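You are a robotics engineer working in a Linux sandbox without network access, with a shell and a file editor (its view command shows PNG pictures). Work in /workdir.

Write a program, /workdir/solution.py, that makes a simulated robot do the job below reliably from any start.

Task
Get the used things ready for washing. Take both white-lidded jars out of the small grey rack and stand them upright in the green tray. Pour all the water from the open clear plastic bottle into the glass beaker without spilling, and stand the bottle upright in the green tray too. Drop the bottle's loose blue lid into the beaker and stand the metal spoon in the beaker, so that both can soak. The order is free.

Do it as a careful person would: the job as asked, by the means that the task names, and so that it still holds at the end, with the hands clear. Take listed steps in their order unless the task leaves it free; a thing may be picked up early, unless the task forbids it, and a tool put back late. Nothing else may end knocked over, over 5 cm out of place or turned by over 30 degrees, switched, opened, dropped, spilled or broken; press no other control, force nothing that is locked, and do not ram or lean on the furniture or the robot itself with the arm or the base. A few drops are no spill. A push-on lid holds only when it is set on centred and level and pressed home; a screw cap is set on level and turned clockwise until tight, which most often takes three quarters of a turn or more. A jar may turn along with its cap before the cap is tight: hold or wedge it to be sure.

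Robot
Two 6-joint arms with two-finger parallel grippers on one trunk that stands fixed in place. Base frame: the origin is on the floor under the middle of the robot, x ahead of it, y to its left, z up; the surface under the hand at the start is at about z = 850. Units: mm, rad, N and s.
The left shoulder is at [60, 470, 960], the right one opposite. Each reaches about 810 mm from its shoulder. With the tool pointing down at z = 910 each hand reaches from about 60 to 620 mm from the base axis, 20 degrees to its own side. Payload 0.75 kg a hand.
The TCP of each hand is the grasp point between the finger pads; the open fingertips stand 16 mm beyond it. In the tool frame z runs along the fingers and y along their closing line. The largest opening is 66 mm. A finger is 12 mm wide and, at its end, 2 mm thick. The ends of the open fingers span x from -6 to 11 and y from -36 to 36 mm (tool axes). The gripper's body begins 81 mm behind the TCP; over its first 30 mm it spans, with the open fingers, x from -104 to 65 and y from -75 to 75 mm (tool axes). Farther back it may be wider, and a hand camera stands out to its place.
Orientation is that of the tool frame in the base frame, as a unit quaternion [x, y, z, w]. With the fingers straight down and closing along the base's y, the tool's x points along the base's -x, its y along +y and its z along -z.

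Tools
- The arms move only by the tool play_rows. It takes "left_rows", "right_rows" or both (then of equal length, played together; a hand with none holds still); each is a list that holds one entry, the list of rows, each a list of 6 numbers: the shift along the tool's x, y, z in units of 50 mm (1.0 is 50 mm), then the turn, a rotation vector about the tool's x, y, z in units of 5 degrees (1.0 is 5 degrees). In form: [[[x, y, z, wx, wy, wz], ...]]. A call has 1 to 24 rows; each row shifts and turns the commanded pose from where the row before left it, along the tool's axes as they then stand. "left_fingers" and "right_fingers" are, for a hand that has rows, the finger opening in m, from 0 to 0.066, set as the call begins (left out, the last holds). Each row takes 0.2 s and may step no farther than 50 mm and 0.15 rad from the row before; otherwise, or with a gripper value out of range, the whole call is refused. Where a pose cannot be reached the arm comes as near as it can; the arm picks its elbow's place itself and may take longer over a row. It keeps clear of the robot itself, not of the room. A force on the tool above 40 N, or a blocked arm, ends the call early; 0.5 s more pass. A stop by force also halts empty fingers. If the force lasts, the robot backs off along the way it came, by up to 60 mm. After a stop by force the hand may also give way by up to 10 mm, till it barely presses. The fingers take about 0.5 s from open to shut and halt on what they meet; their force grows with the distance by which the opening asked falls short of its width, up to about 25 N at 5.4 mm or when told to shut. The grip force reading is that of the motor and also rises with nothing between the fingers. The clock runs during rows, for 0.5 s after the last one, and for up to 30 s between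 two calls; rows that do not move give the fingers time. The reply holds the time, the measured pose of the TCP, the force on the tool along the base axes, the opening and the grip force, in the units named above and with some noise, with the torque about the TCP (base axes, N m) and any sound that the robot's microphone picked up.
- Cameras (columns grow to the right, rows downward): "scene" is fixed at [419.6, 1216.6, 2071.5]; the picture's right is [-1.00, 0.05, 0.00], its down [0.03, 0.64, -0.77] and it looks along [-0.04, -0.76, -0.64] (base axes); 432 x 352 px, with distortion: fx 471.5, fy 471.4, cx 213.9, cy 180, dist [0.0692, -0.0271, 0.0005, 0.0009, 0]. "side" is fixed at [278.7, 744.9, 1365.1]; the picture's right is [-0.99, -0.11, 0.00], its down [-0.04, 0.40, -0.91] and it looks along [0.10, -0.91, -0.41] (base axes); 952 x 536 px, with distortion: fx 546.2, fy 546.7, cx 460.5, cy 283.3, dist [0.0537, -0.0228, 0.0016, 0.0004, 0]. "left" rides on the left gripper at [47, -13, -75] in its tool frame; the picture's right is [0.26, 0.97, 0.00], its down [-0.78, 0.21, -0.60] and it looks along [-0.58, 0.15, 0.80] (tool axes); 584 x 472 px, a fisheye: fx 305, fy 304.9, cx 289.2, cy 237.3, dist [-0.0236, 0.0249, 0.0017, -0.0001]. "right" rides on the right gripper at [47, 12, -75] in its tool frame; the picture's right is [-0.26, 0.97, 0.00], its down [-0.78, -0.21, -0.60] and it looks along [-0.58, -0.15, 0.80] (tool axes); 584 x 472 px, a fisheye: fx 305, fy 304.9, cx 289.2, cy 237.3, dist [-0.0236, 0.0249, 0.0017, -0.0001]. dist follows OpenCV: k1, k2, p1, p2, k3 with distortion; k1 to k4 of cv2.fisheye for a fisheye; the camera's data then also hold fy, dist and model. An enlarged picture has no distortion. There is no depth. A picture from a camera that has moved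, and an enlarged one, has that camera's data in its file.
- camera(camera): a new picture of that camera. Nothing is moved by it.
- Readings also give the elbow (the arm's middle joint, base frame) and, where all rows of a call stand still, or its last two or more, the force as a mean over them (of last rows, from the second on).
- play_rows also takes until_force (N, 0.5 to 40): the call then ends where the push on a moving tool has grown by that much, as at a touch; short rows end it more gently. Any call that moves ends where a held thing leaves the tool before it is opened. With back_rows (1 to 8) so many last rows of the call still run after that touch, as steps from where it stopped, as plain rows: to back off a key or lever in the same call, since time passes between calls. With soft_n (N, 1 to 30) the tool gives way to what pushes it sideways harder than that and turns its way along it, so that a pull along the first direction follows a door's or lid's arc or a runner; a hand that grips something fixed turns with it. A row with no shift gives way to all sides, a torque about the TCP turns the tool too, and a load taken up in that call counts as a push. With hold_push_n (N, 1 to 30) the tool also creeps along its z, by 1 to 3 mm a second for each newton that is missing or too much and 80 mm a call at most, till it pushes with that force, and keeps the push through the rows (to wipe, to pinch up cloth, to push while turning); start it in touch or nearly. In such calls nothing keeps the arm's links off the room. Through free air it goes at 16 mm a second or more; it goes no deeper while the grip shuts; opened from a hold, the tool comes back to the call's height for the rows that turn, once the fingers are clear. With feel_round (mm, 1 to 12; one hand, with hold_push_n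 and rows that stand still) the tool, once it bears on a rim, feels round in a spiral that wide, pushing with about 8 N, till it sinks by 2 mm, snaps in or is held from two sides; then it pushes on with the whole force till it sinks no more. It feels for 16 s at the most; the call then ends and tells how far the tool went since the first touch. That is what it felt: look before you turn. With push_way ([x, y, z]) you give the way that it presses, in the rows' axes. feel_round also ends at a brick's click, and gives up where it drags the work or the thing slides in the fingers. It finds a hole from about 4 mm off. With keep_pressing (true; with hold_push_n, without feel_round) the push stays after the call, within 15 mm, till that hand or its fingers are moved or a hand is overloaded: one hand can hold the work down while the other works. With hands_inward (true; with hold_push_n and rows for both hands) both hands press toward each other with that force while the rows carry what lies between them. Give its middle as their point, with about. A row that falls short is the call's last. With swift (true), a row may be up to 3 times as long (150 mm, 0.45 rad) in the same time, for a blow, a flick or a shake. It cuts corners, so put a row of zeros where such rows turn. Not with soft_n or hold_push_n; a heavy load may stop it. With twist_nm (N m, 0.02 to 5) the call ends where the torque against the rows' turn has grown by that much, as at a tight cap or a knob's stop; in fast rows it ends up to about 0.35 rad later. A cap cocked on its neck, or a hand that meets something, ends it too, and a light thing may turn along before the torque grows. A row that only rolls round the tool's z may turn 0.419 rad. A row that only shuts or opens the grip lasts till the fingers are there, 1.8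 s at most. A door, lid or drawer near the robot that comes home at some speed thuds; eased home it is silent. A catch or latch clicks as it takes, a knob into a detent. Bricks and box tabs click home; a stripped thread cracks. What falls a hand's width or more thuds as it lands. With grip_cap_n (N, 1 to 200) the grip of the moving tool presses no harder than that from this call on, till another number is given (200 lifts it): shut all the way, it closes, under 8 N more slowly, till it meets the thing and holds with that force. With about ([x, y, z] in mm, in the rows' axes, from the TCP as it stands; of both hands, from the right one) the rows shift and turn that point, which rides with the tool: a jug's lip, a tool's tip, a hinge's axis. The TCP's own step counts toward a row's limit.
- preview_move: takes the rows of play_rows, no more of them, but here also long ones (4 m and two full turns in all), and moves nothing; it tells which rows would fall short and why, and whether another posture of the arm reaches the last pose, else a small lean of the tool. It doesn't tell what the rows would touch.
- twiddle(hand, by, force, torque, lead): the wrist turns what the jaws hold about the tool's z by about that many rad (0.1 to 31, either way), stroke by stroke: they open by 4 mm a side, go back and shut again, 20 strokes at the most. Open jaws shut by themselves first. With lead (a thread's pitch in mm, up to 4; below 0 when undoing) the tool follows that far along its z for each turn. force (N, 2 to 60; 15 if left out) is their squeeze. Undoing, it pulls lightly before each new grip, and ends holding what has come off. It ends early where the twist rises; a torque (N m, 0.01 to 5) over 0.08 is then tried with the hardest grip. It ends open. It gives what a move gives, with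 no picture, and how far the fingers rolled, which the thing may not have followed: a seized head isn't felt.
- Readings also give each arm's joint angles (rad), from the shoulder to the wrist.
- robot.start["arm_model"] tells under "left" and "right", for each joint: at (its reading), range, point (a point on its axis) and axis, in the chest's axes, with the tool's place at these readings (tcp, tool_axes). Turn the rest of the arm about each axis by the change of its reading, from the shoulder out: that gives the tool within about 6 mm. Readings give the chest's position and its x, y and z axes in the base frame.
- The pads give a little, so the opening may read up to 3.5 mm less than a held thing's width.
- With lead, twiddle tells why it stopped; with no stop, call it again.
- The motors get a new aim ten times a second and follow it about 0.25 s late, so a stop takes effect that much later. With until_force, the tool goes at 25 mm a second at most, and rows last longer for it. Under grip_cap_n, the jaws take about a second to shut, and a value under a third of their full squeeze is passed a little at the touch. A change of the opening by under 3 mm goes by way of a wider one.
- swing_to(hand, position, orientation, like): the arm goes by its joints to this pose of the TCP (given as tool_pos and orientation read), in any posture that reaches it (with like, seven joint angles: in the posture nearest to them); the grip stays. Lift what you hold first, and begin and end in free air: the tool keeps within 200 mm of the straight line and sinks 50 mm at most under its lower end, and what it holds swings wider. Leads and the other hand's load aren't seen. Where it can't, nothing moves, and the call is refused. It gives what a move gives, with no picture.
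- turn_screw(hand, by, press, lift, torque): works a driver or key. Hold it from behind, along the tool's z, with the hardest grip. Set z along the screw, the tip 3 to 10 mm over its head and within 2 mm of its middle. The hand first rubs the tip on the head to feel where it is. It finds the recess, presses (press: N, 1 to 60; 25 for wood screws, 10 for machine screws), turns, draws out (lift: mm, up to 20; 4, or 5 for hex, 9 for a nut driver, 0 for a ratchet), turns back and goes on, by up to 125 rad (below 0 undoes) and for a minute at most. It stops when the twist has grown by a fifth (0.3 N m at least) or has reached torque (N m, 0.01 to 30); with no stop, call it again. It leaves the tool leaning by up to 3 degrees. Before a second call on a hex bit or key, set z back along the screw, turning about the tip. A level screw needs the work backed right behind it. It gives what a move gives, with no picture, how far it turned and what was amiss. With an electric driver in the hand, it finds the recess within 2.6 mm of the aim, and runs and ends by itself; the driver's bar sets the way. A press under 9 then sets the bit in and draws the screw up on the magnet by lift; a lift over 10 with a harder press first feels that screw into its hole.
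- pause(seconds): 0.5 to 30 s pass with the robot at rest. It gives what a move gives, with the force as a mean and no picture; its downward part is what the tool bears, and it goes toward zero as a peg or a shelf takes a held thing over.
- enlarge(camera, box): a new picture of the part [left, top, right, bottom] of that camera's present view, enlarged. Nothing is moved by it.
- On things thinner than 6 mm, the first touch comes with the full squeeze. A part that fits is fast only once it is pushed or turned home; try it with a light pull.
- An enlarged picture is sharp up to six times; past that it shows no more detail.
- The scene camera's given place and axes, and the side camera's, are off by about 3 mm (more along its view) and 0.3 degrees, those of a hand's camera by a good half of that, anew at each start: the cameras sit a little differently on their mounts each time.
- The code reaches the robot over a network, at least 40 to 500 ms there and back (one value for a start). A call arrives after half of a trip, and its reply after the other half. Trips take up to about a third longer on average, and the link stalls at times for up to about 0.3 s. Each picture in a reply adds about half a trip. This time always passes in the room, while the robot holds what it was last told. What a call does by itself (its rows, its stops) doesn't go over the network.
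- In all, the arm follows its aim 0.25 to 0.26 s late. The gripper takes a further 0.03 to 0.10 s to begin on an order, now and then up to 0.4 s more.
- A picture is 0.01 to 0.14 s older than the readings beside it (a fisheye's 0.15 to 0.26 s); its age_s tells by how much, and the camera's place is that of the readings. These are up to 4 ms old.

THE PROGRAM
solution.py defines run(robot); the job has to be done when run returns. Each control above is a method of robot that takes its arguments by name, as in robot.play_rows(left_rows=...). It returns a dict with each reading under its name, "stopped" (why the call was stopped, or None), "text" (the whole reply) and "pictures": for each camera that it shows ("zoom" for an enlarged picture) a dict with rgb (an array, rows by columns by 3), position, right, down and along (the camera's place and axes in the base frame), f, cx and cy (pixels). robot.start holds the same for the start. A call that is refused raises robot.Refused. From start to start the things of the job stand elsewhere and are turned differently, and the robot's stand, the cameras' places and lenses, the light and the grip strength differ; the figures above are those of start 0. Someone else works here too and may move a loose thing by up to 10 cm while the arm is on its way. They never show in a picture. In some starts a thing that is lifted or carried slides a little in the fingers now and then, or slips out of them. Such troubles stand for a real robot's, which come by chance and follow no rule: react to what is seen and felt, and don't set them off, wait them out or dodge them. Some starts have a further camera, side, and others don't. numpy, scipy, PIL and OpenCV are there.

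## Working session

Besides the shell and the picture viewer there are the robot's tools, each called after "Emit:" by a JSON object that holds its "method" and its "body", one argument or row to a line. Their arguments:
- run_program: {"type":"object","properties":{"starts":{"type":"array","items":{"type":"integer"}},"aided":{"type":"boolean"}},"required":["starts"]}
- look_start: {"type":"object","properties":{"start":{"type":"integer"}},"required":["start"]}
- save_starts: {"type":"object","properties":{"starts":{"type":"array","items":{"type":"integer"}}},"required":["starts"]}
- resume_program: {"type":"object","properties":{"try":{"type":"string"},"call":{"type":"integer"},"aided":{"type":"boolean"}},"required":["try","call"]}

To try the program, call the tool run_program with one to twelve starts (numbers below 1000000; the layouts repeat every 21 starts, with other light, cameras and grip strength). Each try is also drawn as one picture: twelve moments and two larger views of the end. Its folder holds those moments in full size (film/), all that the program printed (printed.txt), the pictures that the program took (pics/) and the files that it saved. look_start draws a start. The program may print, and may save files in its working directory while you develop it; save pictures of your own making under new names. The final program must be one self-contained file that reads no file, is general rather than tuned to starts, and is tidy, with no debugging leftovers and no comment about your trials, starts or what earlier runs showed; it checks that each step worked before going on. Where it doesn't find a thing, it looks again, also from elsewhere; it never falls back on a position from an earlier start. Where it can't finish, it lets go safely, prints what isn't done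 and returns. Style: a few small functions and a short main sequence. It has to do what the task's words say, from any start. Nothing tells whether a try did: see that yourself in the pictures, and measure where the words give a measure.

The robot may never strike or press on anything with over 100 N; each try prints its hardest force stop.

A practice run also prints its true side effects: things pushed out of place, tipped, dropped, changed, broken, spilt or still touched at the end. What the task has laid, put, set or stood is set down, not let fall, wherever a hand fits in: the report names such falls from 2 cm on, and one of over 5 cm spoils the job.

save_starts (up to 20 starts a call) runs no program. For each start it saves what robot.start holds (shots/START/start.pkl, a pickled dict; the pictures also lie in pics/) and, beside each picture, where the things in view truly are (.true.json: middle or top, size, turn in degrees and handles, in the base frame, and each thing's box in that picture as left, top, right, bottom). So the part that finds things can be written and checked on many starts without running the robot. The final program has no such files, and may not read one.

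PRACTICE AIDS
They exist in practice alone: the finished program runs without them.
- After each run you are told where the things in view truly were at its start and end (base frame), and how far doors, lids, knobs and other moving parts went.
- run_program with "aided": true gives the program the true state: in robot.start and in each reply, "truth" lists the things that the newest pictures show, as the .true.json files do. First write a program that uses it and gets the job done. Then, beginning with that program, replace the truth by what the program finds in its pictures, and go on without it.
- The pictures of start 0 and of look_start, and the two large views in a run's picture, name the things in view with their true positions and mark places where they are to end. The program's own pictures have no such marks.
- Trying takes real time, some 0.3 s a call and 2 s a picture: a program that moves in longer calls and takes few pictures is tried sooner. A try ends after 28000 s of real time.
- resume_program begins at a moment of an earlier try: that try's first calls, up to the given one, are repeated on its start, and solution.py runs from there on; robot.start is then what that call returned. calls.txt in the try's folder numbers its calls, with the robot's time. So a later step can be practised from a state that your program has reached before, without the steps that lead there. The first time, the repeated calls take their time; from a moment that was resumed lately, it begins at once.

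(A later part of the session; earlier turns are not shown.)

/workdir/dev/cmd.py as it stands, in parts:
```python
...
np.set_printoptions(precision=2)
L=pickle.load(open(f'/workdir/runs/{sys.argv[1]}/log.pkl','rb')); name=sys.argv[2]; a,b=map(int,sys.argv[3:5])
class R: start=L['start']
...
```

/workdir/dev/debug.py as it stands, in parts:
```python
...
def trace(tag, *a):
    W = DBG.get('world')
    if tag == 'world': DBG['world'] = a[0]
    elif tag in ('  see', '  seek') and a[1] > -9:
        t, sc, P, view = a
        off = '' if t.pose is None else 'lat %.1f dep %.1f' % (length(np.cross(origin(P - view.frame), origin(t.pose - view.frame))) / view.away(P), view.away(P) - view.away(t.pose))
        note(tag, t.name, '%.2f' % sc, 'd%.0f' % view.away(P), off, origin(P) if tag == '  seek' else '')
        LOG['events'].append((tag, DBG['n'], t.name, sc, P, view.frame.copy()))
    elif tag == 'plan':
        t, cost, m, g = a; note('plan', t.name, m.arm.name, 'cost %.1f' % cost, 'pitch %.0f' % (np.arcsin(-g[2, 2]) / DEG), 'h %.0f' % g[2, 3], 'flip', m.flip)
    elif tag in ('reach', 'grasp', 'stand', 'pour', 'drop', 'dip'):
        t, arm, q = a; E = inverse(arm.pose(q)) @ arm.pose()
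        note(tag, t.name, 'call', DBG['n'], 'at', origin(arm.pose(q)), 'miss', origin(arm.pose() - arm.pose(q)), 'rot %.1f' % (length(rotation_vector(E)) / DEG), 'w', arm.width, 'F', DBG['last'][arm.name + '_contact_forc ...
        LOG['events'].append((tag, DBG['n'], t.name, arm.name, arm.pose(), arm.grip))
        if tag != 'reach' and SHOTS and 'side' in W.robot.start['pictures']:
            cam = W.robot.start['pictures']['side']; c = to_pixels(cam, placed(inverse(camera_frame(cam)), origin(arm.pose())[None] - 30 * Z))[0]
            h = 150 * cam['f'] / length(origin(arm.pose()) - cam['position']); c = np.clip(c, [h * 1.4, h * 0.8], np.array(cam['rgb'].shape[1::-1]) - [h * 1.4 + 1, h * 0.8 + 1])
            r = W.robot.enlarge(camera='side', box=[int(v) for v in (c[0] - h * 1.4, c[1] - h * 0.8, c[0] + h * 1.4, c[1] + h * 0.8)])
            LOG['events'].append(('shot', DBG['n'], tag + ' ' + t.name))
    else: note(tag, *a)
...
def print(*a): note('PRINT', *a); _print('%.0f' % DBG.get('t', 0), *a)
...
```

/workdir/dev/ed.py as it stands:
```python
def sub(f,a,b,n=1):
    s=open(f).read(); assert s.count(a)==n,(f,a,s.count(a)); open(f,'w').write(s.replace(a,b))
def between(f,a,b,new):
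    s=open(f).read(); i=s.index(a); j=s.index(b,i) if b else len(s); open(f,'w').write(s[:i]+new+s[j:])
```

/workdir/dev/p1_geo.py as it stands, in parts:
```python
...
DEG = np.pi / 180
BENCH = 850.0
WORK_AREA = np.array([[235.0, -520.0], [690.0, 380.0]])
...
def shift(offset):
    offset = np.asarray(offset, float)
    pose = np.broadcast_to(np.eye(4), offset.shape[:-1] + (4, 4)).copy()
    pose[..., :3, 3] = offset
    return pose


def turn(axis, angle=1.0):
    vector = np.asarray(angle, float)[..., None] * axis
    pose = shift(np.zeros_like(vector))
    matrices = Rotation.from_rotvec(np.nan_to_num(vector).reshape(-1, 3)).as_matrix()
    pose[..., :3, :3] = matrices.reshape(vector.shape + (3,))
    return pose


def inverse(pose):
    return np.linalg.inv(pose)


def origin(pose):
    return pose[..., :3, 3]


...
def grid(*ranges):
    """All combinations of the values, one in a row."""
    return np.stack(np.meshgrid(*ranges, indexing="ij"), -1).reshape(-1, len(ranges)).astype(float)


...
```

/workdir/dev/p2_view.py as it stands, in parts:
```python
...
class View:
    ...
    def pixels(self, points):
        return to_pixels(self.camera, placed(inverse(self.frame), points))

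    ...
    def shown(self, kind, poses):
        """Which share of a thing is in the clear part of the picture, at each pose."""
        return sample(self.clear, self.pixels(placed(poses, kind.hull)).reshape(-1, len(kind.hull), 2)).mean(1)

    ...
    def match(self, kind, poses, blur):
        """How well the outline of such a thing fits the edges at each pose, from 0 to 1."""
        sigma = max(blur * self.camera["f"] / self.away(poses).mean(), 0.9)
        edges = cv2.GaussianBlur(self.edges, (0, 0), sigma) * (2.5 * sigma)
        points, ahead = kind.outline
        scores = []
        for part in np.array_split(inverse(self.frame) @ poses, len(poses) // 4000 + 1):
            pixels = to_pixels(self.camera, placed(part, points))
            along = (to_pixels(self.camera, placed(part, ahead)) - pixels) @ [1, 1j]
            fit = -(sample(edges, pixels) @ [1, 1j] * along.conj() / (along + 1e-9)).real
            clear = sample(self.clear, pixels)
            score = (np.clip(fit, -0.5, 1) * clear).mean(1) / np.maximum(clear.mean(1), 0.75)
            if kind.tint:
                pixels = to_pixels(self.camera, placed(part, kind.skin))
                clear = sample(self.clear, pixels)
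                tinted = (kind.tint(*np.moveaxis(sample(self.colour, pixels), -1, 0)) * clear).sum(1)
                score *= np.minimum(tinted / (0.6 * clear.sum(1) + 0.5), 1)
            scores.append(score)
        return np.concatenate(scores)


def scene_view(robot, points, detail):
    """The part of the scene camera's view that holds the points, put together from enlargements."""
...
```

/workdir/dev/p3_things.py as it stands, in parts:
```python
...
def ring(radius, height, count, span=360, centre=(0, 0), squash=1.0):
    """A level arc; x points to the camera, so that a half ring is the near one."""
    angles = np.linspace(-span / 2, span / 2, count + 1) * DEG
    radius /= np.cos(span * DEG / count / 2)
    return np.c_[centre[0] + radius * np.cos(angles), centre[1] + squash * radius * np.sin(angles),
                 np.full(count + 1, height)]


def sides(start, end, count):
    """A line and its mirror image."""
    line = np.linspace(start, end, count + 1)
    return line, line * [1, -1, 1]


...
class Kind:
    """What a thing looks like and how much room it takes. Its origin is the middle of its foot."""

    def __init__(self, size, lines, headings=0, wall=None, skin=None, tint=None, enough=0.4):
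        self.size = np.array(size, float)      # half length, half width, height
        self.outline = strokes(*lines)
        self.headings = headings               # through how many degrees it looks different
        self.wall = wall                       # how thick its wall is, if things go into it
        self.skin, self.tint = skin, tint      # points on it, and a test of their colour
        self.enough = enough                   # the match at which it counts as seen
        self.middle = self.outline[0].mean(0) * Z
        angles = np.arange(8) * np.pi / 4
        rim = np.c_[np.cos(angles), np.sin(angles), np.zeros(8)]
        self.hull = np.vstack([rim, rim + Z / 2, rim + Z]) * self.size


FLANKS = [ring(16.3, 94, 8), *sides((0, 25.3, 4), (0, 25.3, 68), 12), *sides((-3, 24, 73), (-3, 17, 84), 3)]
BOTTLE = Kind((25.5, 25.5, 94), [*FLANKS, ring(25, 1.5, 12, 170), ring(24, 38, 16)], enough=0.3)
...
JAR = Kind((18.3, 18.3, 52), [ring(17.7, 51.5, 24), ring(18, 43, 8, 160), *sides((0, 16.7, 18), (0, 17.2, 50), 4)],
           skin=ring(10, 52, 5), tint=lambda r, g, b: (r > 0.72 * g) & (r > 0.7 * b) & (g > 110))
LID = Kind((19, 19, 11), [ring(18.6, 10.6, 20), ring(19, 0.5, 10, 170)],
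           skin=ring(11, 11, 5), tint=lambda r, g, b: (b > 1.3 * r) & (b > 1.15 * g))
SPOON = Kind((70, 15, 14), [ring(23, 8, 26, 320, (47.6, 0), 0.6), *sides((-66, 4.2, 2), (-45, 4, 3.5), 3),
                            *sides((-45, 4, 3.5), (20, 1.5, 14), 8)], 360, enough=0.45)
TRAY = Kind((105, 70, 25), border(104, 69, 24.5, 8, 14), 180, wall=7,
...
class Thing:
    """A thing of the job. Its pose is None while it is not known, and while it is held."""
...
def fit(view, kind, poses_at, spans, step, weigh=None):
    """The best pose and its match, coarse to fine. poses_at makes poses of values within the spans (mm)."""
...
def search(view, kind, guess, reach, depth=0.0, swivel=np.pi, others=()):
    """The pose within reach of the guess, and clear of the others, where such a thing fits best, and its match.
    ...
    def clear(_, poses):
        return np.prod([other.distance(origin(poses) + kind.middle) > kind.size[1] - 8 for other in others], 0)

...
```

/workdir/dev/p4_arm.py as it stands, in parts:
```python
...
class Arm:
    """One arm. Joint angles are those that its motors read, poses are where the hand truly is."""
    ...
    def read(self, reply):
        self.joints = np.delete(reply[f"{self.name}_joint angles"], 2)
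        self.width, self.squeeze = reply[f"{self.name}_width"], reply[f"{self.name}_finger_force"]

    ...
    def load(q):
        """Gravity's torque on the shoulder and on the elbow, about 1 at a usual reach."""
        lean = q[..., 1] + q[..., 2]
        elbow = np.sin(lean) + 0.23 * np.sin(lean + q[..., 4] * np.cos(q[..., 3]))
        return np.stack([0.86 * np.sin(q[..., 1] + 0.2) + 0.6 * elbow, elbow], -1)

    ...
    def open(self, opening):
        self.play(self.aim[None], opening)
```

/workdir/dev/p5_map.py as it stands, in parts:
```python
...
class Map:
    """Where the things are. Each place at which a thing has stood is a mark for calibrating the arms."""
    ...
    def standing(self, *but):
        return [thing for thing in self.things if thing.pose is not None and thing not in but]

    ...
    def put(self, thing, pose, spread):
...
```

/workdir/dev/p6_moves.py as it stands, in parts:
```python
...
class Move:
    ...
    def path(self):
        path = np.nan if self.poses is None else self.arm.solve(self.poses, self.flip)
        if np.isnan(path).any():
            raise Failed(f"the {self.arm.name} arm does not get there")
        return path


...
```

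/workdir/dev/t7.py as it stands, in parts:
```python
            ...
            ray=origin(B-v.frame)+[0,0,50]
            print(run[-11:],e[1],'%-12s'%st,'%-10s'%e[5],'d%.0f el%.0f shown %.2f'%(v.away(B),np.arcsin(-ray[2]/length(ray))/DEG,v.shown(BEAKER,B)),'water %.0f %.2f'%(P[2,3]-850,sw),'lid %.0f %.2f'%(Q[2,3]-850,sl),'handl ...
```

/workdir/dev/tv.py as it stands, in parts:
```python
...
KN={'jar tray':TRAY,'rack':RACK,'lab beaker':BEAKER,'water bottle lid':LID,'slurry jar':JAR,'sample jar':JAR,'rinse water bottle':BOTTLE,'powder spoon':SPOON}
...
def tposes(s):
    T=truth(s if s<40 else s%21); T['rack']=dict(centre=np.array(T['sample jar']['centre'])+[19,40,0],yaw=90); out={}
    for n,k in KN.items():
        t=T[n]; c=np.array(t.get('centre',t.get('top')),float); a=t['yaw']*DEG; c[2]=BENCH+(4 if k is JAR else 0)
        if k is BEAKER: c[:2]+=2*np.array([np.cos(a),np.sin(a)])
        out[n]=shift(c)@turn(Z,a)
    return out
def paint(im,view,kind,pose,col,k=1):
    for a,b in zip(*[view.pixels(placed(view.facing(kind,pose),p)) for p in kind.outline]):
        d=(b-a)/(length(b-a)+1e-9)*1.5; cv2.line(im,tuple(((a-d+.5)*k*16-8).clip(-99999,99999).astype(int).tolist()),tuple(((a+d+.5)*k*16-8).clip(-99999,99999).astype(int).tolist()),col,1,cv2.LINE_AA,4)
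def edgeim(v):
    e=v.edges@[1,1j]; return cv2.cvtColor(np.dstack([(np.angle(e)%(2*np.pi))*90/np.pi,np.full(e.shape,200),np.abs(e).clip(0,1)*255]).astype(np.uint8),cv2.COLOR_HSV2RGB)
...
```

```bash
cd /workdir/dev && cat tv.py && cat t4.py | head -50 && ls ../runs && du -sh ../runs && df -h /workdir | tail -1
```

```text
import sys,time,pickle,glob; from truth import *; from sheet import sheet
exec(''.join(open(f).read() for f in sorted(glob.glob('/workdir/dev/p[0-9]_*.py'))))
np.set_printoptions(suppress=True,linewidth=200,precision=1)
KN={'jar tray':TRAY,'rack':RACK,'lab beaker':BEAKER,'water bottle lid':LID,'slurry jar':JAR,'sample jar':JAR,'rinse water bottle':BOTTLE,'powder spoon':SPOON}
def trace(*a): pass
def tposes(s):
    T=truth(s if s<40 else s%21); T['rack']=dict(centre=np.array(T['sample jar']['centre'])+[19,40,0],yaw=90); out={}
    for n,k in KN.items():
        t=T[n]; c=np.array(t.get('centre',t.get('top')),float); a=t['yaw']*DEG; c[2]=BENCH+(4 if k is JAR else 0)
        if k is BEAKER: c[:2]+=2*np.array([np.cos(a),np.sin(a)])
        out[n]=shift(c)@turn(Z,a)
    return out
def paint(im,view,kind,pose,col,k=1):
    for a,b in zip(*[view.pixels(placed(view.facing(kind,pose),p)) for p in kind.outline]):
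        d=(b-a)/(length(b-a)+1e-9)*1.5; cv2.line(im,tuple(((a-d+.5)*k*16-8).clip(-99999,99999).astype(int).tolist()),tuple(((a+d+.5)*k*16-8).clip(-99999,99999).astype(int).tolist()),col,1,cv2.LINE_AA,4)
def edgeim(v):
    e=v.edges@[1,1j]; return cv2.cvtColor(np.dstack([(np.angle(e)%(2*np.pi))*90/np.pi,np.full(e.shape,200),np.abs(e).clip(0,1)*255]).astype(np.uint8),cv2.COLOR_HSV2RGB)
class Fake:
    def __init__(self,s): self.start=start(s if s<40 else s%21); self.next=None
    def camera(self,camera):
        q,cam=self.next; return {camera+'_joint angles':np.insert(q,2,0),camera+'_width':66,'pictures':{camera:cam}}
# offline planning check on all layouts, with true places
import tv; from tv import *
NM=dict(zip(KN,['tray','rack','beaker','lid','first jar','second jar','bottle','spoon']))
def world_of(s):
    W=Map(Fake(s)); T=tposes(s)
    for n,t in zip(KN,W.things): W.put(t,T[n] if t.kind.headings else shift(origin(T[n])),1)
    for a in W.arms:
        side=np.sign(a.shoulder[1]); a.joints=a.solve(shift(a.shoulder + [15, side * 340, 190]) @ attitude(side * np.pi / 2, np.pi / 2),1)
    return W
def desc(W,m,op,ign):
    if m.cost==np.inf: return 'INF'
    q=m.path(); g=W.gaps(*m.arm.body(q,op),*ign).min(0); names=['bench','stand','panel','sw','cell','cellR','cellL','cruc','mixer','disp']+[t.name for t in W.standing(*ign)]
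    i=1+np.argmin(g[1:]); return '%.0f%s %s%.0f'%(m.cost,'' if m.flip>0 else 'F',names[i][:4],g[i])
if __name__=='__main__':
  for s in map(int,sys.argv[1:]):
    W=world_of(s); t0=time.time(); out=['%d'%s]
    for th,later in [(W.bottle,lambda a,g:plan_pour(W,a,g).cost+min(plan_tray(W,a,g,W.bottle,spot).cost,12))]+[(j,lambda a,g,j=j:min(plan_tray(W,a,g,j,spot).cost,12)) for j in W.jars]+[(W.lid,lambda a,g:plan_drop(W,a,g).cost),(W.spoon,lambda a,g:plan_dip(W,a,g).cost)]:
        if th.kind in (BOTTLE,JAR): spot=allot(W,th)
        try: m,g=plan_pick(W,th,later)
        except Failed as e: out.append(str(e)); continue
        a=m.arm; o='%s %s p%.0f [%s]'%(th.name[:3],a.name[0],np.arcsin(-g[2,2])/DEG,desc(W,m,66,[th])); th.pose=None
        if th is W.bottle: o+=' pour[%s]'%desc(W,plan_pour(W,a,g),51,[])
        if th is W.lid: o+=' [%s]'%desc(W,plan_drop(W,a,g),52,[])
        elif th is W.spoon: o+=' [%s]'%desc(W,plan_dip(W,a,g),24,[])
        else:
            m=plan_tray(W,a,g,th,spot); o+=' [%s]'%desc(W,m,2*th.kind.size[1]+16,[])
            th.done=True
            if m.cost<np.inf: W.put(th,shift(origin(m.poses[2]@inverse(g))+4*Z),1); o+=str(placed(inverse(W.tray.pose),origin(th.pose)[None])[0,:2].astype(int))
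        out.append(o)
    print(' | '.join(out),'%.0fs'%(time.time()-t0),flush=True)
003_start0
004_start0
004_start5
005_start13
006_start1
006_start4
007_start0
008_start0
009_start1
009_start2
009_start3
009_start4
010_start10
010_start11
010_start4
010_start5
010_start6
010_start7
010_start8
010_start9
011_start12
011_start13
011_start14
011_start15
011_start16
011_start17
011_start18
011_start19
011_start20
011_start21
011_start22
011_start8
2.3G	../runs
/dev/vda        252G  4.0G   78G   5% /
```

```bash
cd /workdir/dev && cp p[0-9]_*.py old/ && cat > surv.py <<'E'
# surv.py: replay first surveys of all runs; true score and best false score for each thing
import tv; from tv import *
import os
NM=dict(zip(['tray','rack','beaker','lid','first jar','second jar','bottle','spoon'],KN))
class Replay:
    def __init__(s,L): s.start=L['start']; s.it=iter([r for n,k,r in L['calls'] if n=='enlarge' and k['camera']=='scene'])
    def enlarge(s,**k): return next(s.it)
def views():
    if os.path.exists('surv.pkl'): D=pickle.load(open('surv.pkl','rb'))
    else: D={}
    for run in sorted(glob.glob('/workdir/runs/0[1-9][0-9]*')):
        key=run.split('/')[-1]
        if key in D or not os.path.exists(run+'/log.pkl'): continue
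        L=pickle.load(open(run+'/log.pkl','rb')); E=[r for n,k,r in L['calls'] if n=='enlarge' and k['camera']=='scene'][:12]
        D[key]=dict(start=L['start'],calls=[('enlarge',dict(camera='scene'),r) for r in E])
        pickle.dump(D,open('surv.pkl','wb'))
    return D
if __name__=='__main__':
  D=views()
  for key in [k for k in D if not sys.argv[1:] or any(a in k for a in sys.argv[1:])]:
    s=int(key.split('start')[1]); W=Map(Replay(D[key])); T=tposes(s%21)
    view=scene_view(W.robot, grid(*WORK_AREA.T, [BENCH, BENCH + 100]), 1.0); out=[]
    mid,half=WORK_AREA.mean(0),(WORK_AREA[1]-WORK_AREA[0])/2
    for th in W.things:
        P=T[NM[th.name]]; p,sc=search(view,th.kind,shift(2*Z*(th.kind is not JAR))@P,12)
        trues=[Thing('x',th.kind,T[n]) for n in KN if KN[n] is th.kind]
        if th.kind.headings: trues=[Thing('x',Kind((30,30,50),FLANKS),shift(origin(t.pose))) for t in trues]
        pf,sf=search(view,th.kind,shift([*mid,BENCH+2]),half,others=W.standing(th)+trues)
        out.append('%s %.2f/%.2f%s'%(th.name[:3],sc,sf,str(origin(pf-T['rack'])[:2].astype(int)) if sf>0.75*sc else ''))
        W.put(th,p,1)
    print(key,' '.join(out),flush=True)
E
python3 -c "
import surv; D=surv.views(); print(len(D))"; (OMP_NUM_THREADS=1 python3 surv.py 010_ 011_start12 011_start13 > a.txt & OMP_NUM_THREADS=1 python3 surv.py 011_start14 011_start15 011_start16 011_start17 011_start18 011_start19 011_start2 011_start8 > b.txt; wait); cat a.txt b.txt
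```

```text
20
010_start10 tra 0.71/0.26 rac 0.57/0.25 bea 0.70/0.70[ -45 -282] lid 0.77/0.02 fir 0.67/0.30 sec 0.64/0.30 bot 0.51/0.34 spo 0.69/0.52[238 128]
010_start11 tra 0.73/0.24 rac 0.53/0.25 bea 0.77/0.77[ -58 -218] lid 0.83/0.07 fir 0.45/0.43[ 129 -401] sec 0.62/0.43 bot 0.52/0.34 spo 0.66/0.46
010_start4 tra 0.89/0.29 rac 0.51/0.27 bea 0.70/0.68[-114 -192] lid 0.84/0.06 fir 0.63/0.44 sec 0.60/0.44 bot 0.57/0.37 spo 0.61/0.54[ 273 -112]
010_start5 tra 0.63/0.26 rac 0.60/0.26 bea 0.72/0.68[  29 -240] lid 0.81/0.11 fir 0.57/0.33 sec 0.60/0.33 bot 0.55/0.41 spo 0.65/0.47
010_start6 tra 0.82/0.32 rac 0.60/0.29 bea 0.72/0.72[ -99 -240] lid 0.77/0.04 fir 0.67/0.72[-96 -60] sec 0.58/0.72[-96 -60] bot 0.54/0.29 spo 0.57/0.50[ 265 -468]
010_start7 tra 0.82/0.29 rac 0.45/0.33 bea 0.73/0.73[ -47 -245] lid 0.81/-0.00 fir 0.67/0.27 sec 0.62/0.27 bot 0.53/0.26 spo 0.63/0.54[ 237 -524]
010_start8 tra 0.75/0.29 rac 0.57/0.23 bea 0.59/0.55[-154 -202] lid 0.83/0.07 fir 0.68/0.33 sec 0.61/0.33 bot 0.62/0.34 spo 0.67/0.48
010_start9 tra 0.73/0.26 rac 0.57/0.24 bea 0.69/0.69[ -82 -192] lid 0.79/0.06 fir 0.62/0.32 sec 0.71/0.32 bot 0.53/0.35 spo 0.55/0.44[ 252 -514]
011_start12 tra 0.90/0.27 rac 0.57/0.26 bea 0.77/0.77[  39 -230] lid 0.82/0.15 fir 0.64/0.39 sec 0.67/0.39 bot 0.59/0.28 spo 0.56/0.50[127  83]
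011_start13 tra 0.86/0.28 rac 0.52/0.30 bea 0.68/0.68[  12 -209] lid 0.81/0.11 fir 0.68/0.27 sec 0.72/0.27 bot 0.48/0.30 spo 0.58/0.53[ 239 -506]
011_start14 tra 0.81/0.26 rac 0.62/0.26 bea 0.77/0.77[ -70 -224] lid 0.86/0.25 fir 0.65/0.35 sec 0.67/0.35 bot 0.55/0.33 spo 0.65/0.48
011_start15 tra 0.79/0.30 rac 0.49/0.20 bea 0.67/0.46 lid 0.79/0.11 fir 0.60/0.34 sec 0.65/0.34 bot 0.55/0.28 spo 0.62/0.58[ 267 -398]
011_start16 tra 0.70/0.27 rac 0.59/0.26 bea 0.74/0.72[-108 -169] lid 0.63/0.16 fir 0.64/0.35 sec 0.60/0.35 bot 0.54/0.29 spo 0.69/0.46
011_start17 tra 0.71/0.18 rac 0.51/0.28 bea 0.72/0.72[-113 -274] lid 0.81/0.09 fir 0.67/0.31 sec 0.60/0.31 bot 0.54/0.26 spo 0.52/0.37
011_start18 tra 0.86/0.35 rac 0.57/0.30 bea 0.76/0.35 lid 0.79/0.14 fir 0.67/0.38 sec 0.63/0.38 bot 0.56/0.33 spo 0.60/0.52[ 232 -513]
011_start19 tra 0.82/0.24 rac 0.57/0.23 bea 0.75/0.35 lid 0.84/0.13 fir 0.61/0.77[ -92 -140] sec 0.68/0.77[ -92 -140] bot 0.57/0.39 spo 0.65/0.49[ 230 -421]
011_start20 tra 0.74/0.25 rac 0.60/0.24 bea 0.74/0.74[ -75 -235] lid 0.82/0.07 fir 0.59/0.30 sec 0.65/0.30 bot 0.51/0.30 spo 0.58/0.47[ 271 -471]
011_start21 tra 0.82/0.37 rac 0.53/0.31 bea 0.79/0.78[ -69 -214] lid 0.79/0.12 fir 0.60/0.33 sec 0.60/0.33 bot 0.52/0.25 spo 0.65/0.56[ 236 -689]
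011_start22 tra 0.83/0.28 rac 0.55/0.27 bea 0.72/0.33 lid 0.81/0.08 fir 0.65/0.33 sec 0.56/0.33 bot 0.52/0.30 spo 0.46/0.41[ 103 -369]
011_start8 tra 0.75/0.29 rac 0.57/0.23 bea 0.59/0.55[-154 -202] lid 0.84/0.07 fir 0.68/0.33 sec 0.61/0.33 bot 0.62/0.34 spo 0.67/0.48
```

```bash
cd /workdir/dev && cat > sv2.py <<'E'
from surv import *
D=views(); ims=[]
for key,name,off in [('011_start19','first jar',(-92,-140)),('010_start6','first jar',(-96,-60)),('010_start11','first jar',(129,-401)),('011_start15','spoon',(267,-398)),('011_start12','spoon',(127,83)),('011_start22','spoon',(103,-369)),('011_start13','spoon',(239,-506)),('010_start10','spoon',(238,128))]:
    s=int(key.split('start')[1]); W=Map(Replay(D[key])); T=tposes(s%21)
    view=scene_view(W.robot, grid(*WORK_AREA.T, [BENCH, BENCH + 100]), 1.0); k=KN[NM[name]]
    p,sc=search(view,k,shift(origin(T['rack'])+[*off,2]),8)
    c=view.pixels(origin(p)[None]+20*Z)[0].astype(int); im=cv2.resize(view.colour.astype(np.uint8),None,fx=2,fy=2,interpolation=cv2.INTER_CUBIC); im2=im.copy()
    paint(im2,view,k,p,(255,0,0),2)
    f=lambda i: cv2.getRectSubPix(i,(380,260),(float(2*c[0]),float(2*c[1])))
    ims.append(np.vstack([f(im),f(im2)])); print(key,sc)
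cv2.imwrite('out.png',np.vstack([np.hstack(ims[:4]),np.hstack(ims[4:])])[...,::-1])
E
python3 sv2.py
```

```text
011_start19 0.7680647423723981
010_start6 0.7204443762476039
010_start11 0.43007882932682495
011_start15 0.5838194697973831
011_start12 0.5021066495017354
011_start22 0.41411823339336173
011_start13 0.5338010325162453
010_start10 0.5265984908186976
```

View /workdir/dev/out.png

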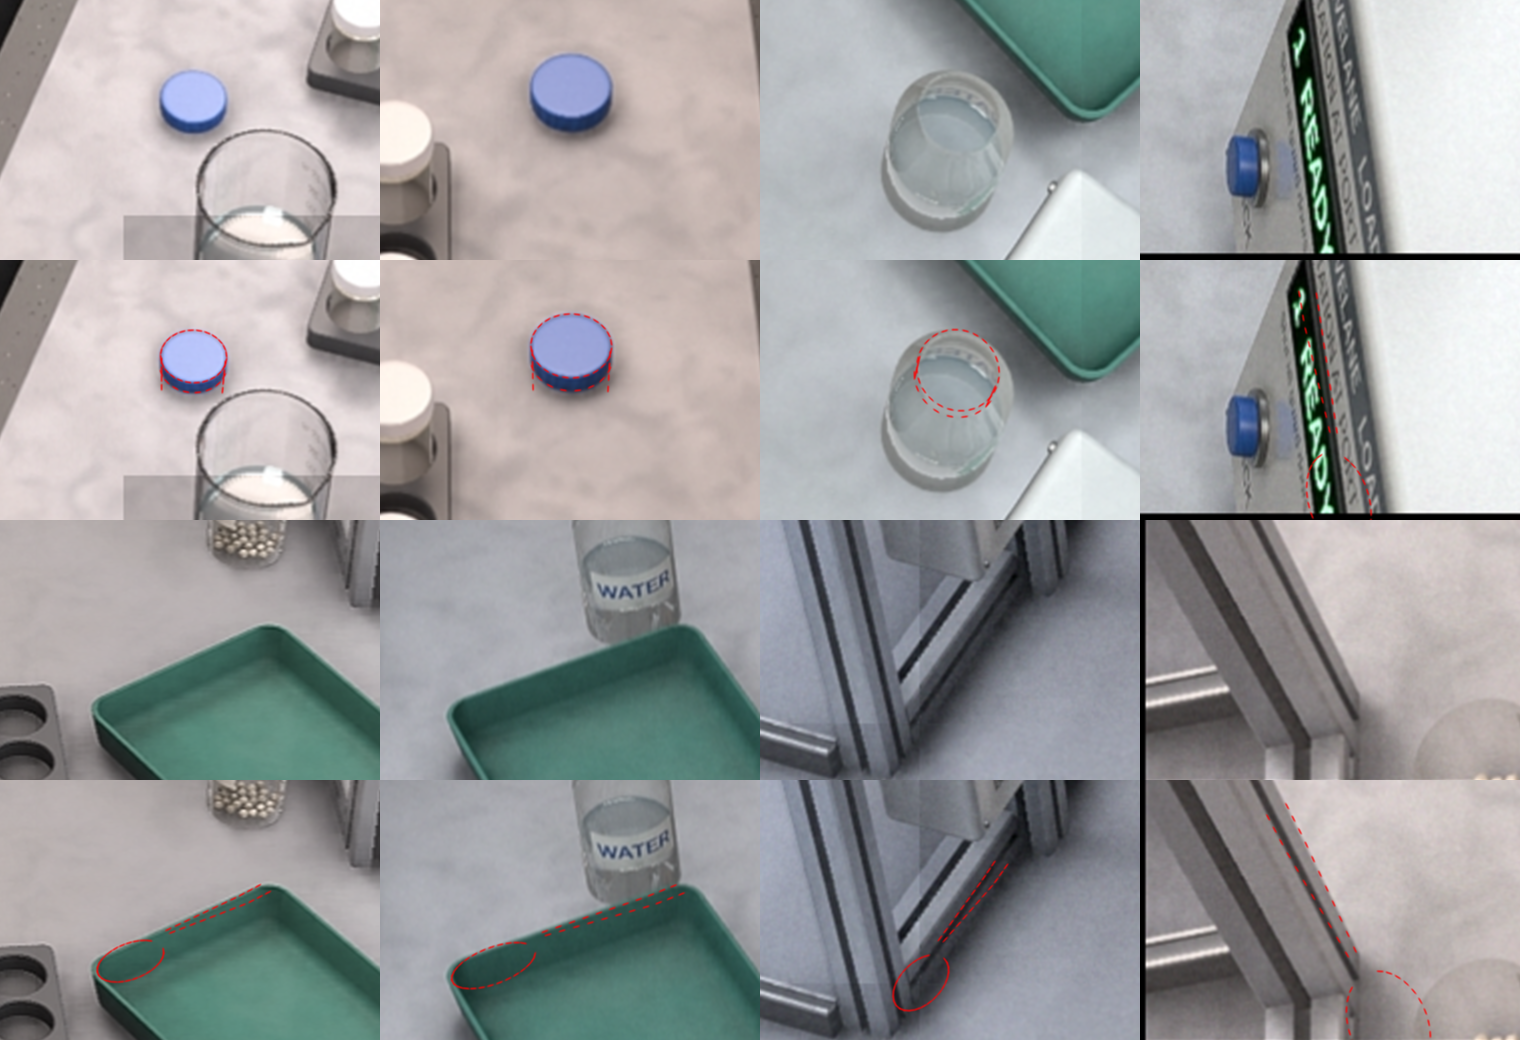

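```bash
cd /workdir/dev && python3 - <<'E'
from ed import *
sub('p3_things.py',"def __init__(self, size, lines, headings=0, wall=None, skin=None, tint=None, enough=0.4):","def __init__(self, size, lines, headings=0, wall=None, skin=None, tint=None, unlike=None, enough=0.4):")
sub('p3_things.py',"        self.enough = enough ","        self.unlike = unlike                   # lines that speak against it\n        self.enough = enough ")
sub('p3_things.py',"(r > 0.72 * g) & (r > 0.7 * b) & (g > 110))","(r > 0.8 * g) & (r > 0.8 * b) & (g > 110))")
sub('p3_things.py',"""SPOON = Kind((70, 15, 14), [ring(23, 8, 26, 320, (47.6, 0), 0.6), *sides((-66, 4.2, 2), (-45, 4, 3.5), 3),
                            *sides((-45, 4, 3.5), (20, 1.5, 14), 8)], 360, enough=0.45)""",
"""BARS = Kind((70, 15, 14), [*sides((-108, 3, 0), (-76, 3, 0), 4), *sides((-60, 12, 3), (10, 11, 12), 4),
                           *sides((-60, 19, 3), (10, 18, 12), 4), *sides((76, 3, 8), (100, 3, 8), 2)])
SPOON = Kind((70, 15, 14), [ring(23, 8, 26, 320, (47.6, 0), 0.6), *sides((-66, 4.2, 2), (-45, 4, 3.5), 3),
                            *sides((-45, 4, 3.5), (20, 1.5, 14), 8)], 360, unlike=BARS)""")
sub('p2_view.py',"        return np.concatenate(scores)\n","        return np.concatenate(scores) - (self.match(kind.unlike, poses, blur).clip(0) if kind.unlike else 0)\n")
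sub('surv.py',"if th.kind.headings: trues","if th.kind.headings or th.kind.wall: trues")
E
(OMP_NUM_THREADS=1 python3 surv.py 010_ 011_start12 011_start13 > a.txt & OMP_NUM_THREADS=1 python3 surv.py 011_start14 011_start15 011_start16 011_start17 011_start18 011_start19 011_start2 011_start8 > b.txt; wait); cat a.txt b.txt
```

```text
010_start10 tra 0.71/0.26 rac 0.57/0.25 bea 0.70/0.30 lid 0.77/0.02 fir 0.67/0.30 sec 0.64/0.30 bot 0.51/0.34 spo 0.69/0.39
010_start11 tra 0.73/0.24 rac 0.53/0.25 bea 0.77/0.41 lid 0.83/0.07 fir 0.45/0.43[ 129 -401] sec 0.62/0.43 bot 0.52/0.34 spo 0.66/0.38
010_start4 tra 0.89/0.29 rac 0.51/0.27 bea 0.70/0.29 lid 0.84/0.06 fir 0.63/0.44 sec 0.60/0.44 bot 0.57/0.37 spo 0.55/0.46[210  -1]
010_start5 tra 0.63/0.26 rac 0.60/0.26 bea 0.72/0.28 lid 0.81/0.11 fir 0.57/0.32 sec 0.60/0.32 bot 0.55/0.41 spo 0.58/0.41
010_start6 tra 0.82/0.32 rac 0.60/0.29 bea 0.72/0.31 lid 0.77/0.04 fir 0.67/0.37 sec 0.58/0.37 bot 0.54/0.29 spo 0.54/0.40
010_start7 tra 0.82/0.29 rac 0.45/0.33 bea 0.73/0.27 lid 0.81/-0.00 fir 0.67/0.27 sec 0.62/0.27 bot 0.53/0.26 spo 0.63/0.47[ 150 -664]
010_start8 tra 0.75/0.29 rac 0.57/0.23 bea 0.59/0.39 lid 0.83/0.07 fir 0.68/0.33 sec 0.61/0.33 bot 0.62/0.34 spo 0.64/0.35
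010_start9 tra 0.73/0.26 rac 0.57/0.24 bea 0.69/0.38 lid 0.79/0.06 fir 0.62/0.29 sec 0.71/0.29 bot 0.53/0.35 spo 0.48/0.42[-133 -213]
011_start12 tra 0.90/0.27 rac 0.57/0.26 bea 0.77/0.30 lid 0.82/0.15 fir 0.64/0.39 sec 0.67/0.39 bot 0.59/0.28 spo 0.55/0.46[127  84]
011_start13 tra 0.86/0.28 rac 0.52/0.30 bea 0.68/0.27 lid 0.81/0.11 fir 0.68/0.27 sec 0.72/0.27 bot 0.48/0.30 spo 0.58/0.45[ 150 -675]
011_start14 tra 0.81/0.26 rac 0.62/0.26 bea 0.77/0.27 lid 0.86/0.25 fir 0.65/0.31 sec 0.67/0.31 bot 0.55/0.33 spo 0.65/0.40
011_start15 tra 0.79/0.30 rac 0.49/0.20 bea 0.67/0.25 lid 0.79/0.11 fir 0.60/0.34 sec 0.65/0.34 bot 0.55/0.28 spo 0.57/0.43
011_start16 tra 0.70/0.27 rac 0.59/0.26 bea 0.74/0.25 lid 0.63/0.16 fir 0.64/0.35 sec 0.60/0.35 bot 0.54/0.29 spo 0.67/0.39
011_start17 tra 0.71/0.18 rac 0.51/0.28 bea 0.72/0.27 lid 0.81/0.09 fir 0.67/0.31 sec 0.60/0.31 bot 0.54/0.26 spo 0.48/0.47[ 146 -658]
011_start18 tra 0.86/0.35 rac 0.57/0.30 bea 0.76/0.27 lid 0.79/0.14 fir 0.67/0.38 sec 0.63/0.38 bot 0.56/0.33 spo 0.53/0.53[ 223 -699]
011_start19 tra 0.82/0.24 rac 0.57/0.23 bea 0.75/0.29 lid 0.84/0.13 fir 0.61/0.33 sec 0.68/0.33 bot 0.57/0.39 spo 0.65/0.47
011_start20 tra 0.74/0.25 rac 0.60/0.24 bea 0.74/0.32 lid 0.82/0.07 fir 0.59/0.30 sec 0.65/0.30 bot 0.51/0.30 spo 0.55/0.39
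011_start21 tra 0.82/0.37 rac 0.53/0.31 bea 0.79/0.29 lid 0.79/0.12 fir 0.60/0.33 sec 0.60/0.33 bot 0.52/0.25 spo 0.65/0.52[ 265 -504]
011_start22 tra 0.83/0.28 rac 0.55/0.27 bea 0.72/0.33 lid 0.81/0.08 fir 0.65/0.33 sec 0.56/0.33 bot 0.52/0.30 spo 0.38/0.39[  96 -370]
011_start8 tra 0.75/0.29 rac 0.57/0.23 bea 0.59/0.39 lid 0.84/0.07 fir 0.68/0.33 sec 0.61/0.33 bot 0.62/0.34 spo 0.64/0.35
```

```bash
cd /workdir/dev && cat > sv2.py <<'E'
from surv import *
D=views(); ims=[]
for key,name,off in [('011_start22','spoon',None),('011_start17','spoon',None),('010_start9','spoon',None),('011_start18','spoon',None),('011_start18','spoon',(223,-699)),('011_start17','spoon',(146,-658)),('010_start9','spoon',(-133,-213)),('010_start4','spoon',(210,-1))]:
    s=int(key.split('start')[1]); W=Map(Replay(D[key])); T=tposes(s%21)
    view=scene_view(W.robot, grid(*WORK_AREA.T, [BENCH, BENCH + 100]), 1.0); k=KN[NM[name]]
    p,sc=search(view,k,shift(origin(T['rack'])+[*off,2]) if off else T[NM[name]],10)
    c=view.pixels(origin(p)[None]+5*Z)[0].astype(int); im=cv2.resize(view.colour.astype(np.uint8),None,fx=2,fy=2,interpolation=cv2.INTER_CUBIC); im2=cv2.resize(edgeim(view),None,fx=2,fy=2,interpolation=cv2.INTER_NEAREST)
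    paint(im2,view,k,p,(255,255,255),2)
    f=lambda i: cv2.getRectSubPix(i,(380,260),(float(2*c[0]),float(2*c[1])))
    ims.append(np.vstack([f(im),f(im2)])); print(key,sc)
cv2.imwrite('out.png',np.vstack([np.hstack(ims[:4]),np.hstack(ims[4:])])[...,::-1])
E
python3 sv2.py
```

```text
011_start22 0.38060012698640155
011_start17 0.47836684610388835
010_start9 0.4821018955472573
011_start18 0.5229220500678126
011_start18 0.5275341591663167
011_start17 0.4698806831124336
010_start9 0.4186555804555683
010_start4 0.46220889193639375
```

View /workdir/dev/out.png

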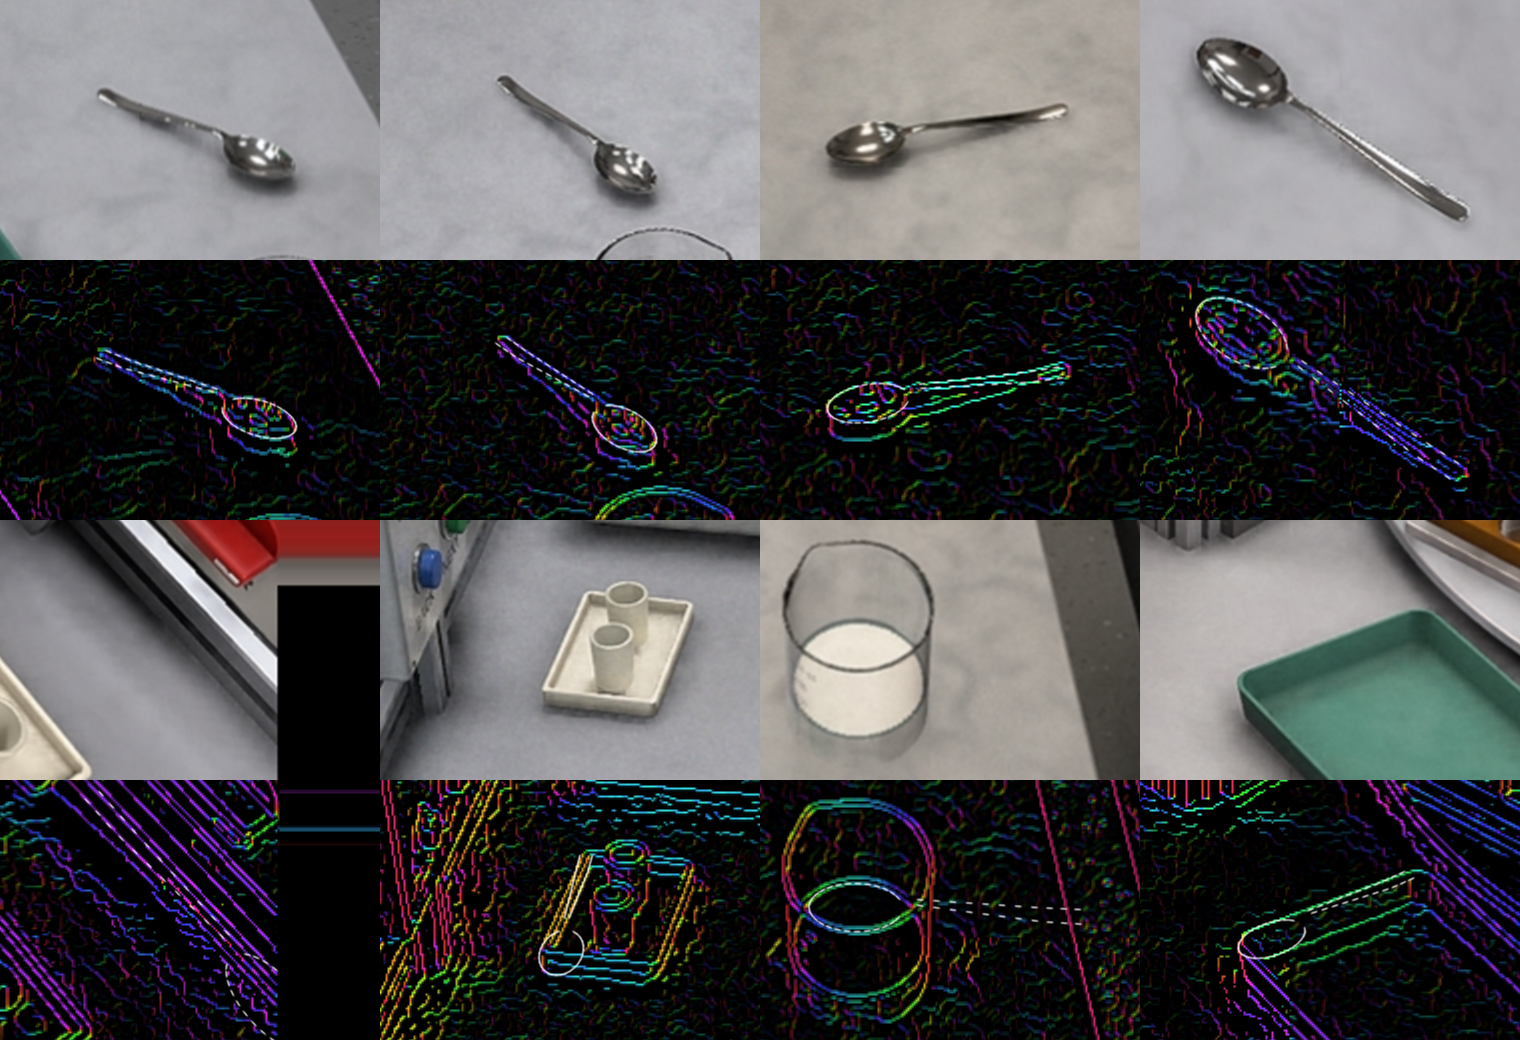

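```bash
cd /workdir/dev && cp old/p2_view.py old/p3_things.py . && python3 - <<'E'
from ed import *
sub('p3_things.py',"(r > 0.72 * g) & (r > 0.7 * b) & (g > 110))","(r > 0.8 * g) & (r > 0.8 * b) & (g > 110))")
sub('p3_things.py',"""(20, 1.5, 14), 8)], 360, enough=0.45)""","""(20, 1.5, 14), 8)], 360,
             skin=ring(88, 0, 24, 360, (8, 0), 0.38), tint=plain)""")
sub('p3_things.py',"FLANKS = [","""def plain(r, g, b):
    \"\"\"Points of the usual brightness count for open bench, the others against it.\"\"\"
    return np.where(np.abs(g / (np.median(g, -1, keepdims=True) + 1) - 1) < 0.2, 1, -0.8)


FLANKS = [""")
sub('p2_view.py',"score *= np.minimum(tinted / (0.6 * clear.sum(1) + 0.5), 1)","score *= np.clip(tinted / (0.6 * clear.sum(1) + 0.5), 0, 1)")
E
(OMP_NUM_THREADS=1 python3 surv.py 010_ 011_start12 011_start13 > a.txt & OMP_NUM_THREADS=1 python3 surv.py 011_start14 011_start15 011_start16 011_start17 011_start18 011_start19 011_start2 011_start8 > b.txt; wait); cat a.txt b.txt | sed 's/tra.*spo/spo/'
cat > sv3.py <<'E'
# plain factor of true spoons in hand views
from tv import *
class R: pass
for run in sorted(glob.glob('/workdir/runs/01[0-9]*')):
    L=pickle.load(open(run+'/log.pkl','rb')); R.start=L['start']; out=[]
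    for e in L['events']:
        if e[0]=='  see' and e[2]=='spoon' and e[3]>0.45:
            cam=list(L['calls'][e[1]-1][2]['pictures'].items())[0]; arm=Arm(R,cam[0]); arm.read(L['calls'][e[1]-2][2]); arm.camera=cam[1]; v=arm.view(); v.frame=e[5]
            out.append('%.2f'%(v.match(SPOON,e[4][None],0.5)[0]/e[3]))
    print(run[-11:],*out)
E
python3 sv3.py
```

```text
010_start10 spo 0.69/0.39
010_start11 spo 0.46/0.42[ 110 -335]
010_start4 spo 0.61/0.42
010_start5 spo 0.52/0.37
010_start6 spo 0.57/0.43[ 226 -642]
010_start7 spo 0.63/0.47[ 150 -664]
010_start8 spo 0.67/0.40
010_start9 spo 0.55/0.41
011_start12 spo 0.56/0.37
011_start13 spo 0.58/0.45[ 148 -659]
011_start14 spo 0.65/0.41
011_start15 spo 0.62/0.37
011_start16 spo 0.69/0.38
011_start17 spo 0.52/0.47[ 146 -658]
011_start18 spo 0.60/0.49[ 240 -512]
011_start19 spo 0.65/0.42
011_start20 spo 0.58/0.42
011_start21 spo 0.65/0.40
011_start22 spo 0.46/0.36[  81 -591]
011_start8 spo 0.67/0.40
010_start10 1.00 1.00 1.00
010_start11 1.00 1.00 1.00 0.87
/010_start4 1.00 1.00 1.00 1.00 1.00
/010_start5 1.00 1.00 1.00
/010_start6 1.00 1.00 1.00 1.00 1.00
/010_start7 1.00 1.00 0.91 1.00
/010_start8 1.00 1.00 1.00 1.00 1.00
/010_start9 1.00 1.00 1.00 1.00
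011_start12 1.00 1.00 1.00 1.00 1.00
011_start13 0.00 0.00 0.00 0.00 0.00 0.00 0.00 0.00 0.00 0.80 0.00 0.00
011_start14 1.00 1.00 1.00 0.92 0.80 0.92
011_start15 1.00 1.00 1.00 1.00 1.00 1.00 1.00 1.00 1.00 1.00
011_start16 1.00 1.00 0.92 1.00 1.00
011_start17 1.00 1.00 0.91 1.00 1.00 1.00 1.00 1.00 1.00
011_start18 1.00 1.00 0.75 1.00 1.00
011_start19 1.00 1.00 1.00 1.00 1.00 1.00 1.00 1.00 1.00 1.00 1.00 1.00 1.00 1.00 1.00 1.00 1.00 1.00
011_start20 1.00 1.00 1.00 1.00 1.00 1.00 1.00 1.00 1.00 1.00 1.00
011_start21 1.00 1.00 1.02 1.00 1.00 1.00
011_start22 1.00 1.00 1.00 1.00 1.00 1.00 1.00 0.92
/011_start8 1.00 1.00 1.00 1.00 1.00 1.00
```

```bash
cd /workdir/dev && cat > moves.py <<'E'
import pickle,glob,numpy as np,sys
np.set_printoptions(precision=0,suppress=True)
N=['jar tray','lab beaker','water bottle lid','rinse water bottle','powder spoon','slurry jar','sample jar']
for run in sorted(glob.glob('/workdir/runs/%s*'%sys.argv[1])):
    L=pickle.load(open(run+'/log.pkl','rb')); last={}; ev=[(e[1],e[0],e[2]) for e in L['events'] if e[0] in('reach','grasp','stand','pour','drop','dip')]
    for i,(n,k,r) in enumerate(L['calls']):
        for t in r.get('truth') or []:
            c=np.array(t.get('centre',t.get('top')))
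            if t['name'] in N and c[0]<720:
                if t['name'] in last and np.linalg.norm((c-last[t['name']][0])[:2])>20 and abs(c[2]-last[t['name']][0][2])<3 and c[2]<905:
                    print(run[-11:],t['name'],'calls',last[t['name']][1],i+1,last[t['name']][0],c,[e for e in ev if e[0]>=last[t['name']][1]][:2])
                last[t['name']]=c,i+1
E
python3 moves.py 01
```

```text
011_start14 rinse water bottle calls 212 213 [ 378. -423.  876.] [ 398. -407.  875.] [(221, 'reach', 'spoon'), (223, 'grasp', 'spoon')]
011_start14 rinse water bottle calls 220 221 [ 399. -407.  875.] [ 426. -402.  876.] [(221, 'reach', 'spoon'), (223, 'grasp', 'spoon')]
011_start14 rinse water bottle calls 224 225 [ 426. -402.  876.] [ 420. -434.  876.] []
011_start20 powder spoon calls 162 163 [ 435. -227.  857.] [ 438. -141.  857.] [(163, 'reach', 'spoon'), (165, 'grasp', 'spoon')]
011_start22 powder spoon calls 206 207 [ 384. -237.  857.] [ 398. -148.  857.] [(207, 'reach', 'spoon'), (209, 'grasp', 'spoon')]
```

```bash
cd /workdir/dev && cat > t8.py <<'E'
# held spoon: match near the expected pose
from tv import *
class R: pass
ims=[]
K=Kind(SPOON.size,[ring(23, 8, 26, 320, (47.6, 0), 0.6), *sides((-66, 4.2, 2), (-45, 4, 3.5), 3),*sides((-45, 4, 3.5), (20, 1.5, 14), 8)],360)
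for run in sorted(glob.glob('/workdir/runs/01[0-9]*')):
    L=pickle.load(open(run+'/log.pkl','rb')); R.start=L['start']; first=True
    for e in L['events']:
        if e[0]=='look' and e[5]=='spoon':
            cam=list(L['calls'][e[1]-1][2]['pictures'].values())[0]
            arm=Arm(R,e[2]); arm.read(L['calls'][e[1]-2][2]); arm.camera=cam; v=arm.view(); P0=inverse(e[6])
            at=lambda u: shift(u*[1,0,1])@turn(Y,u[:,1]/60)@P0
            P,sc=fit(v,K,at,(10,10,6),2.0)
            print(run[-11:],e[1],'%.2f'%sc,'shown %.2f'%v.shown(K,P0)[0],'pitch %.0f'%(np.arcsin(-e[6][2,2])/DEG),'roll',e[6][2,0]<0,e[6][0,0]>0,origin(P-P0))
            if first: im=cam['rgb'].copy(); paint(im,v,K,P,(255,0,0)); cv2.putText(im,run[-7:],(10,40),0,1.2,(255,255,0),2); ims.append(cv2.resize(im,None,fx=.66,fy=.66)); first=False
while len(ims)%4: ims.append(ims[0]*0)
cv2.imwrite('out.png',np.vstack([np.hstack(ims[i:i+4]) for i in range(0,len(ims),4)])[...,::-1])
E
python3 t8.py
```

```text
010_start10 136 0.09 shown 0.12 pitch 78 roll True False [12.7  0.   9.3]
010_start11 163 0.35 shown 0.25 pitch 90 roll False True [-3.8 -0.   3.6]
/010_start4 136 0.36 shown 0.25 pitch 90 roll False True [-3.3  0.  12.1]
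/010_start5 137 0.12 shown 0.12 pitch 78 roll True False [14.2  0.  16.1]
/010_start6 136 0.09 shown 0.12 pitch 78 roll True False [16.2  0.  15.6]
/010_start7 139 0.07 shown 0.12 pitch 78 roll True False [ 1.7  0.  12.9]
/010_start9 145 0.10 shown 0.12 pitch 78 roll True False [16.4  0.  16.1]
011_start12 185 0.09 shown 0.12 pitch 78 roll True False [ 8.4  0.  -3.5]
011_start12 189 0.08 shown 0.12 pitch 78 roll True False [12.   0.  11.7]
011_start15 182 0.33 shown 0.33 pitch 58 roll False True [ 2.8 -0.  -7.9]
011_start15 185 0.32 shown 0.33 pitch 58 roll False True [ -0.2   0.  -12.3]
011_start16 169 0.09 shown 0.12 pitch 78 roll True False [ 7.1  0.  -1.5]
011_start16 173 0.12 shown 0.12 pitch 78 roll True False [6.5 0.  4.7]
011_start17 164 0.27 shown 0.25 pitch 78 roll False True [-1.9  0.  -4.7]
011_start17 167 0.25 shown 0.25 pitch 78 roll False True [ -7.4   0.  -12.6]
011_start19 260 0.42 shown 0.54 pitch 45 roll False True [ 7. -0. -6.]
011_start19 263 0.37 shown 0.54 pitch 45 roll False True [ 6.8  0.  -3.8]
011_start20 170 0.08 shown 0.25 pitch 90 roll False True [ 7.   0.  -9.8]
011_start20 173 0.10 shown 0.25 pitch 90 roll False True [ -4.4   0.  -11.5]
011_start21 196 0.46 shown 0.30 pitch 58 roll False True [ 0.1 -0.   3.4]
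011_start21 199 0.46 shown 0.30 pitch 58 roll False True [-0.2  0.   2.6]
011_start22 252 0.61 shown 0.54 pitch 45 roll False True [ 4.2 -0.   3.1]
011_start22 255 0.50 shown 0.54 pitch 45 roll False True [1.2 0.  7.5]
/011_start8 205 0.36 shown 0.25 pitch 78 roll False True [1.4 0.  0.8]
/011_start8 208 0.30 shown 0.25 pitch 78 roll False True [-7.4  0.   7.3]
```

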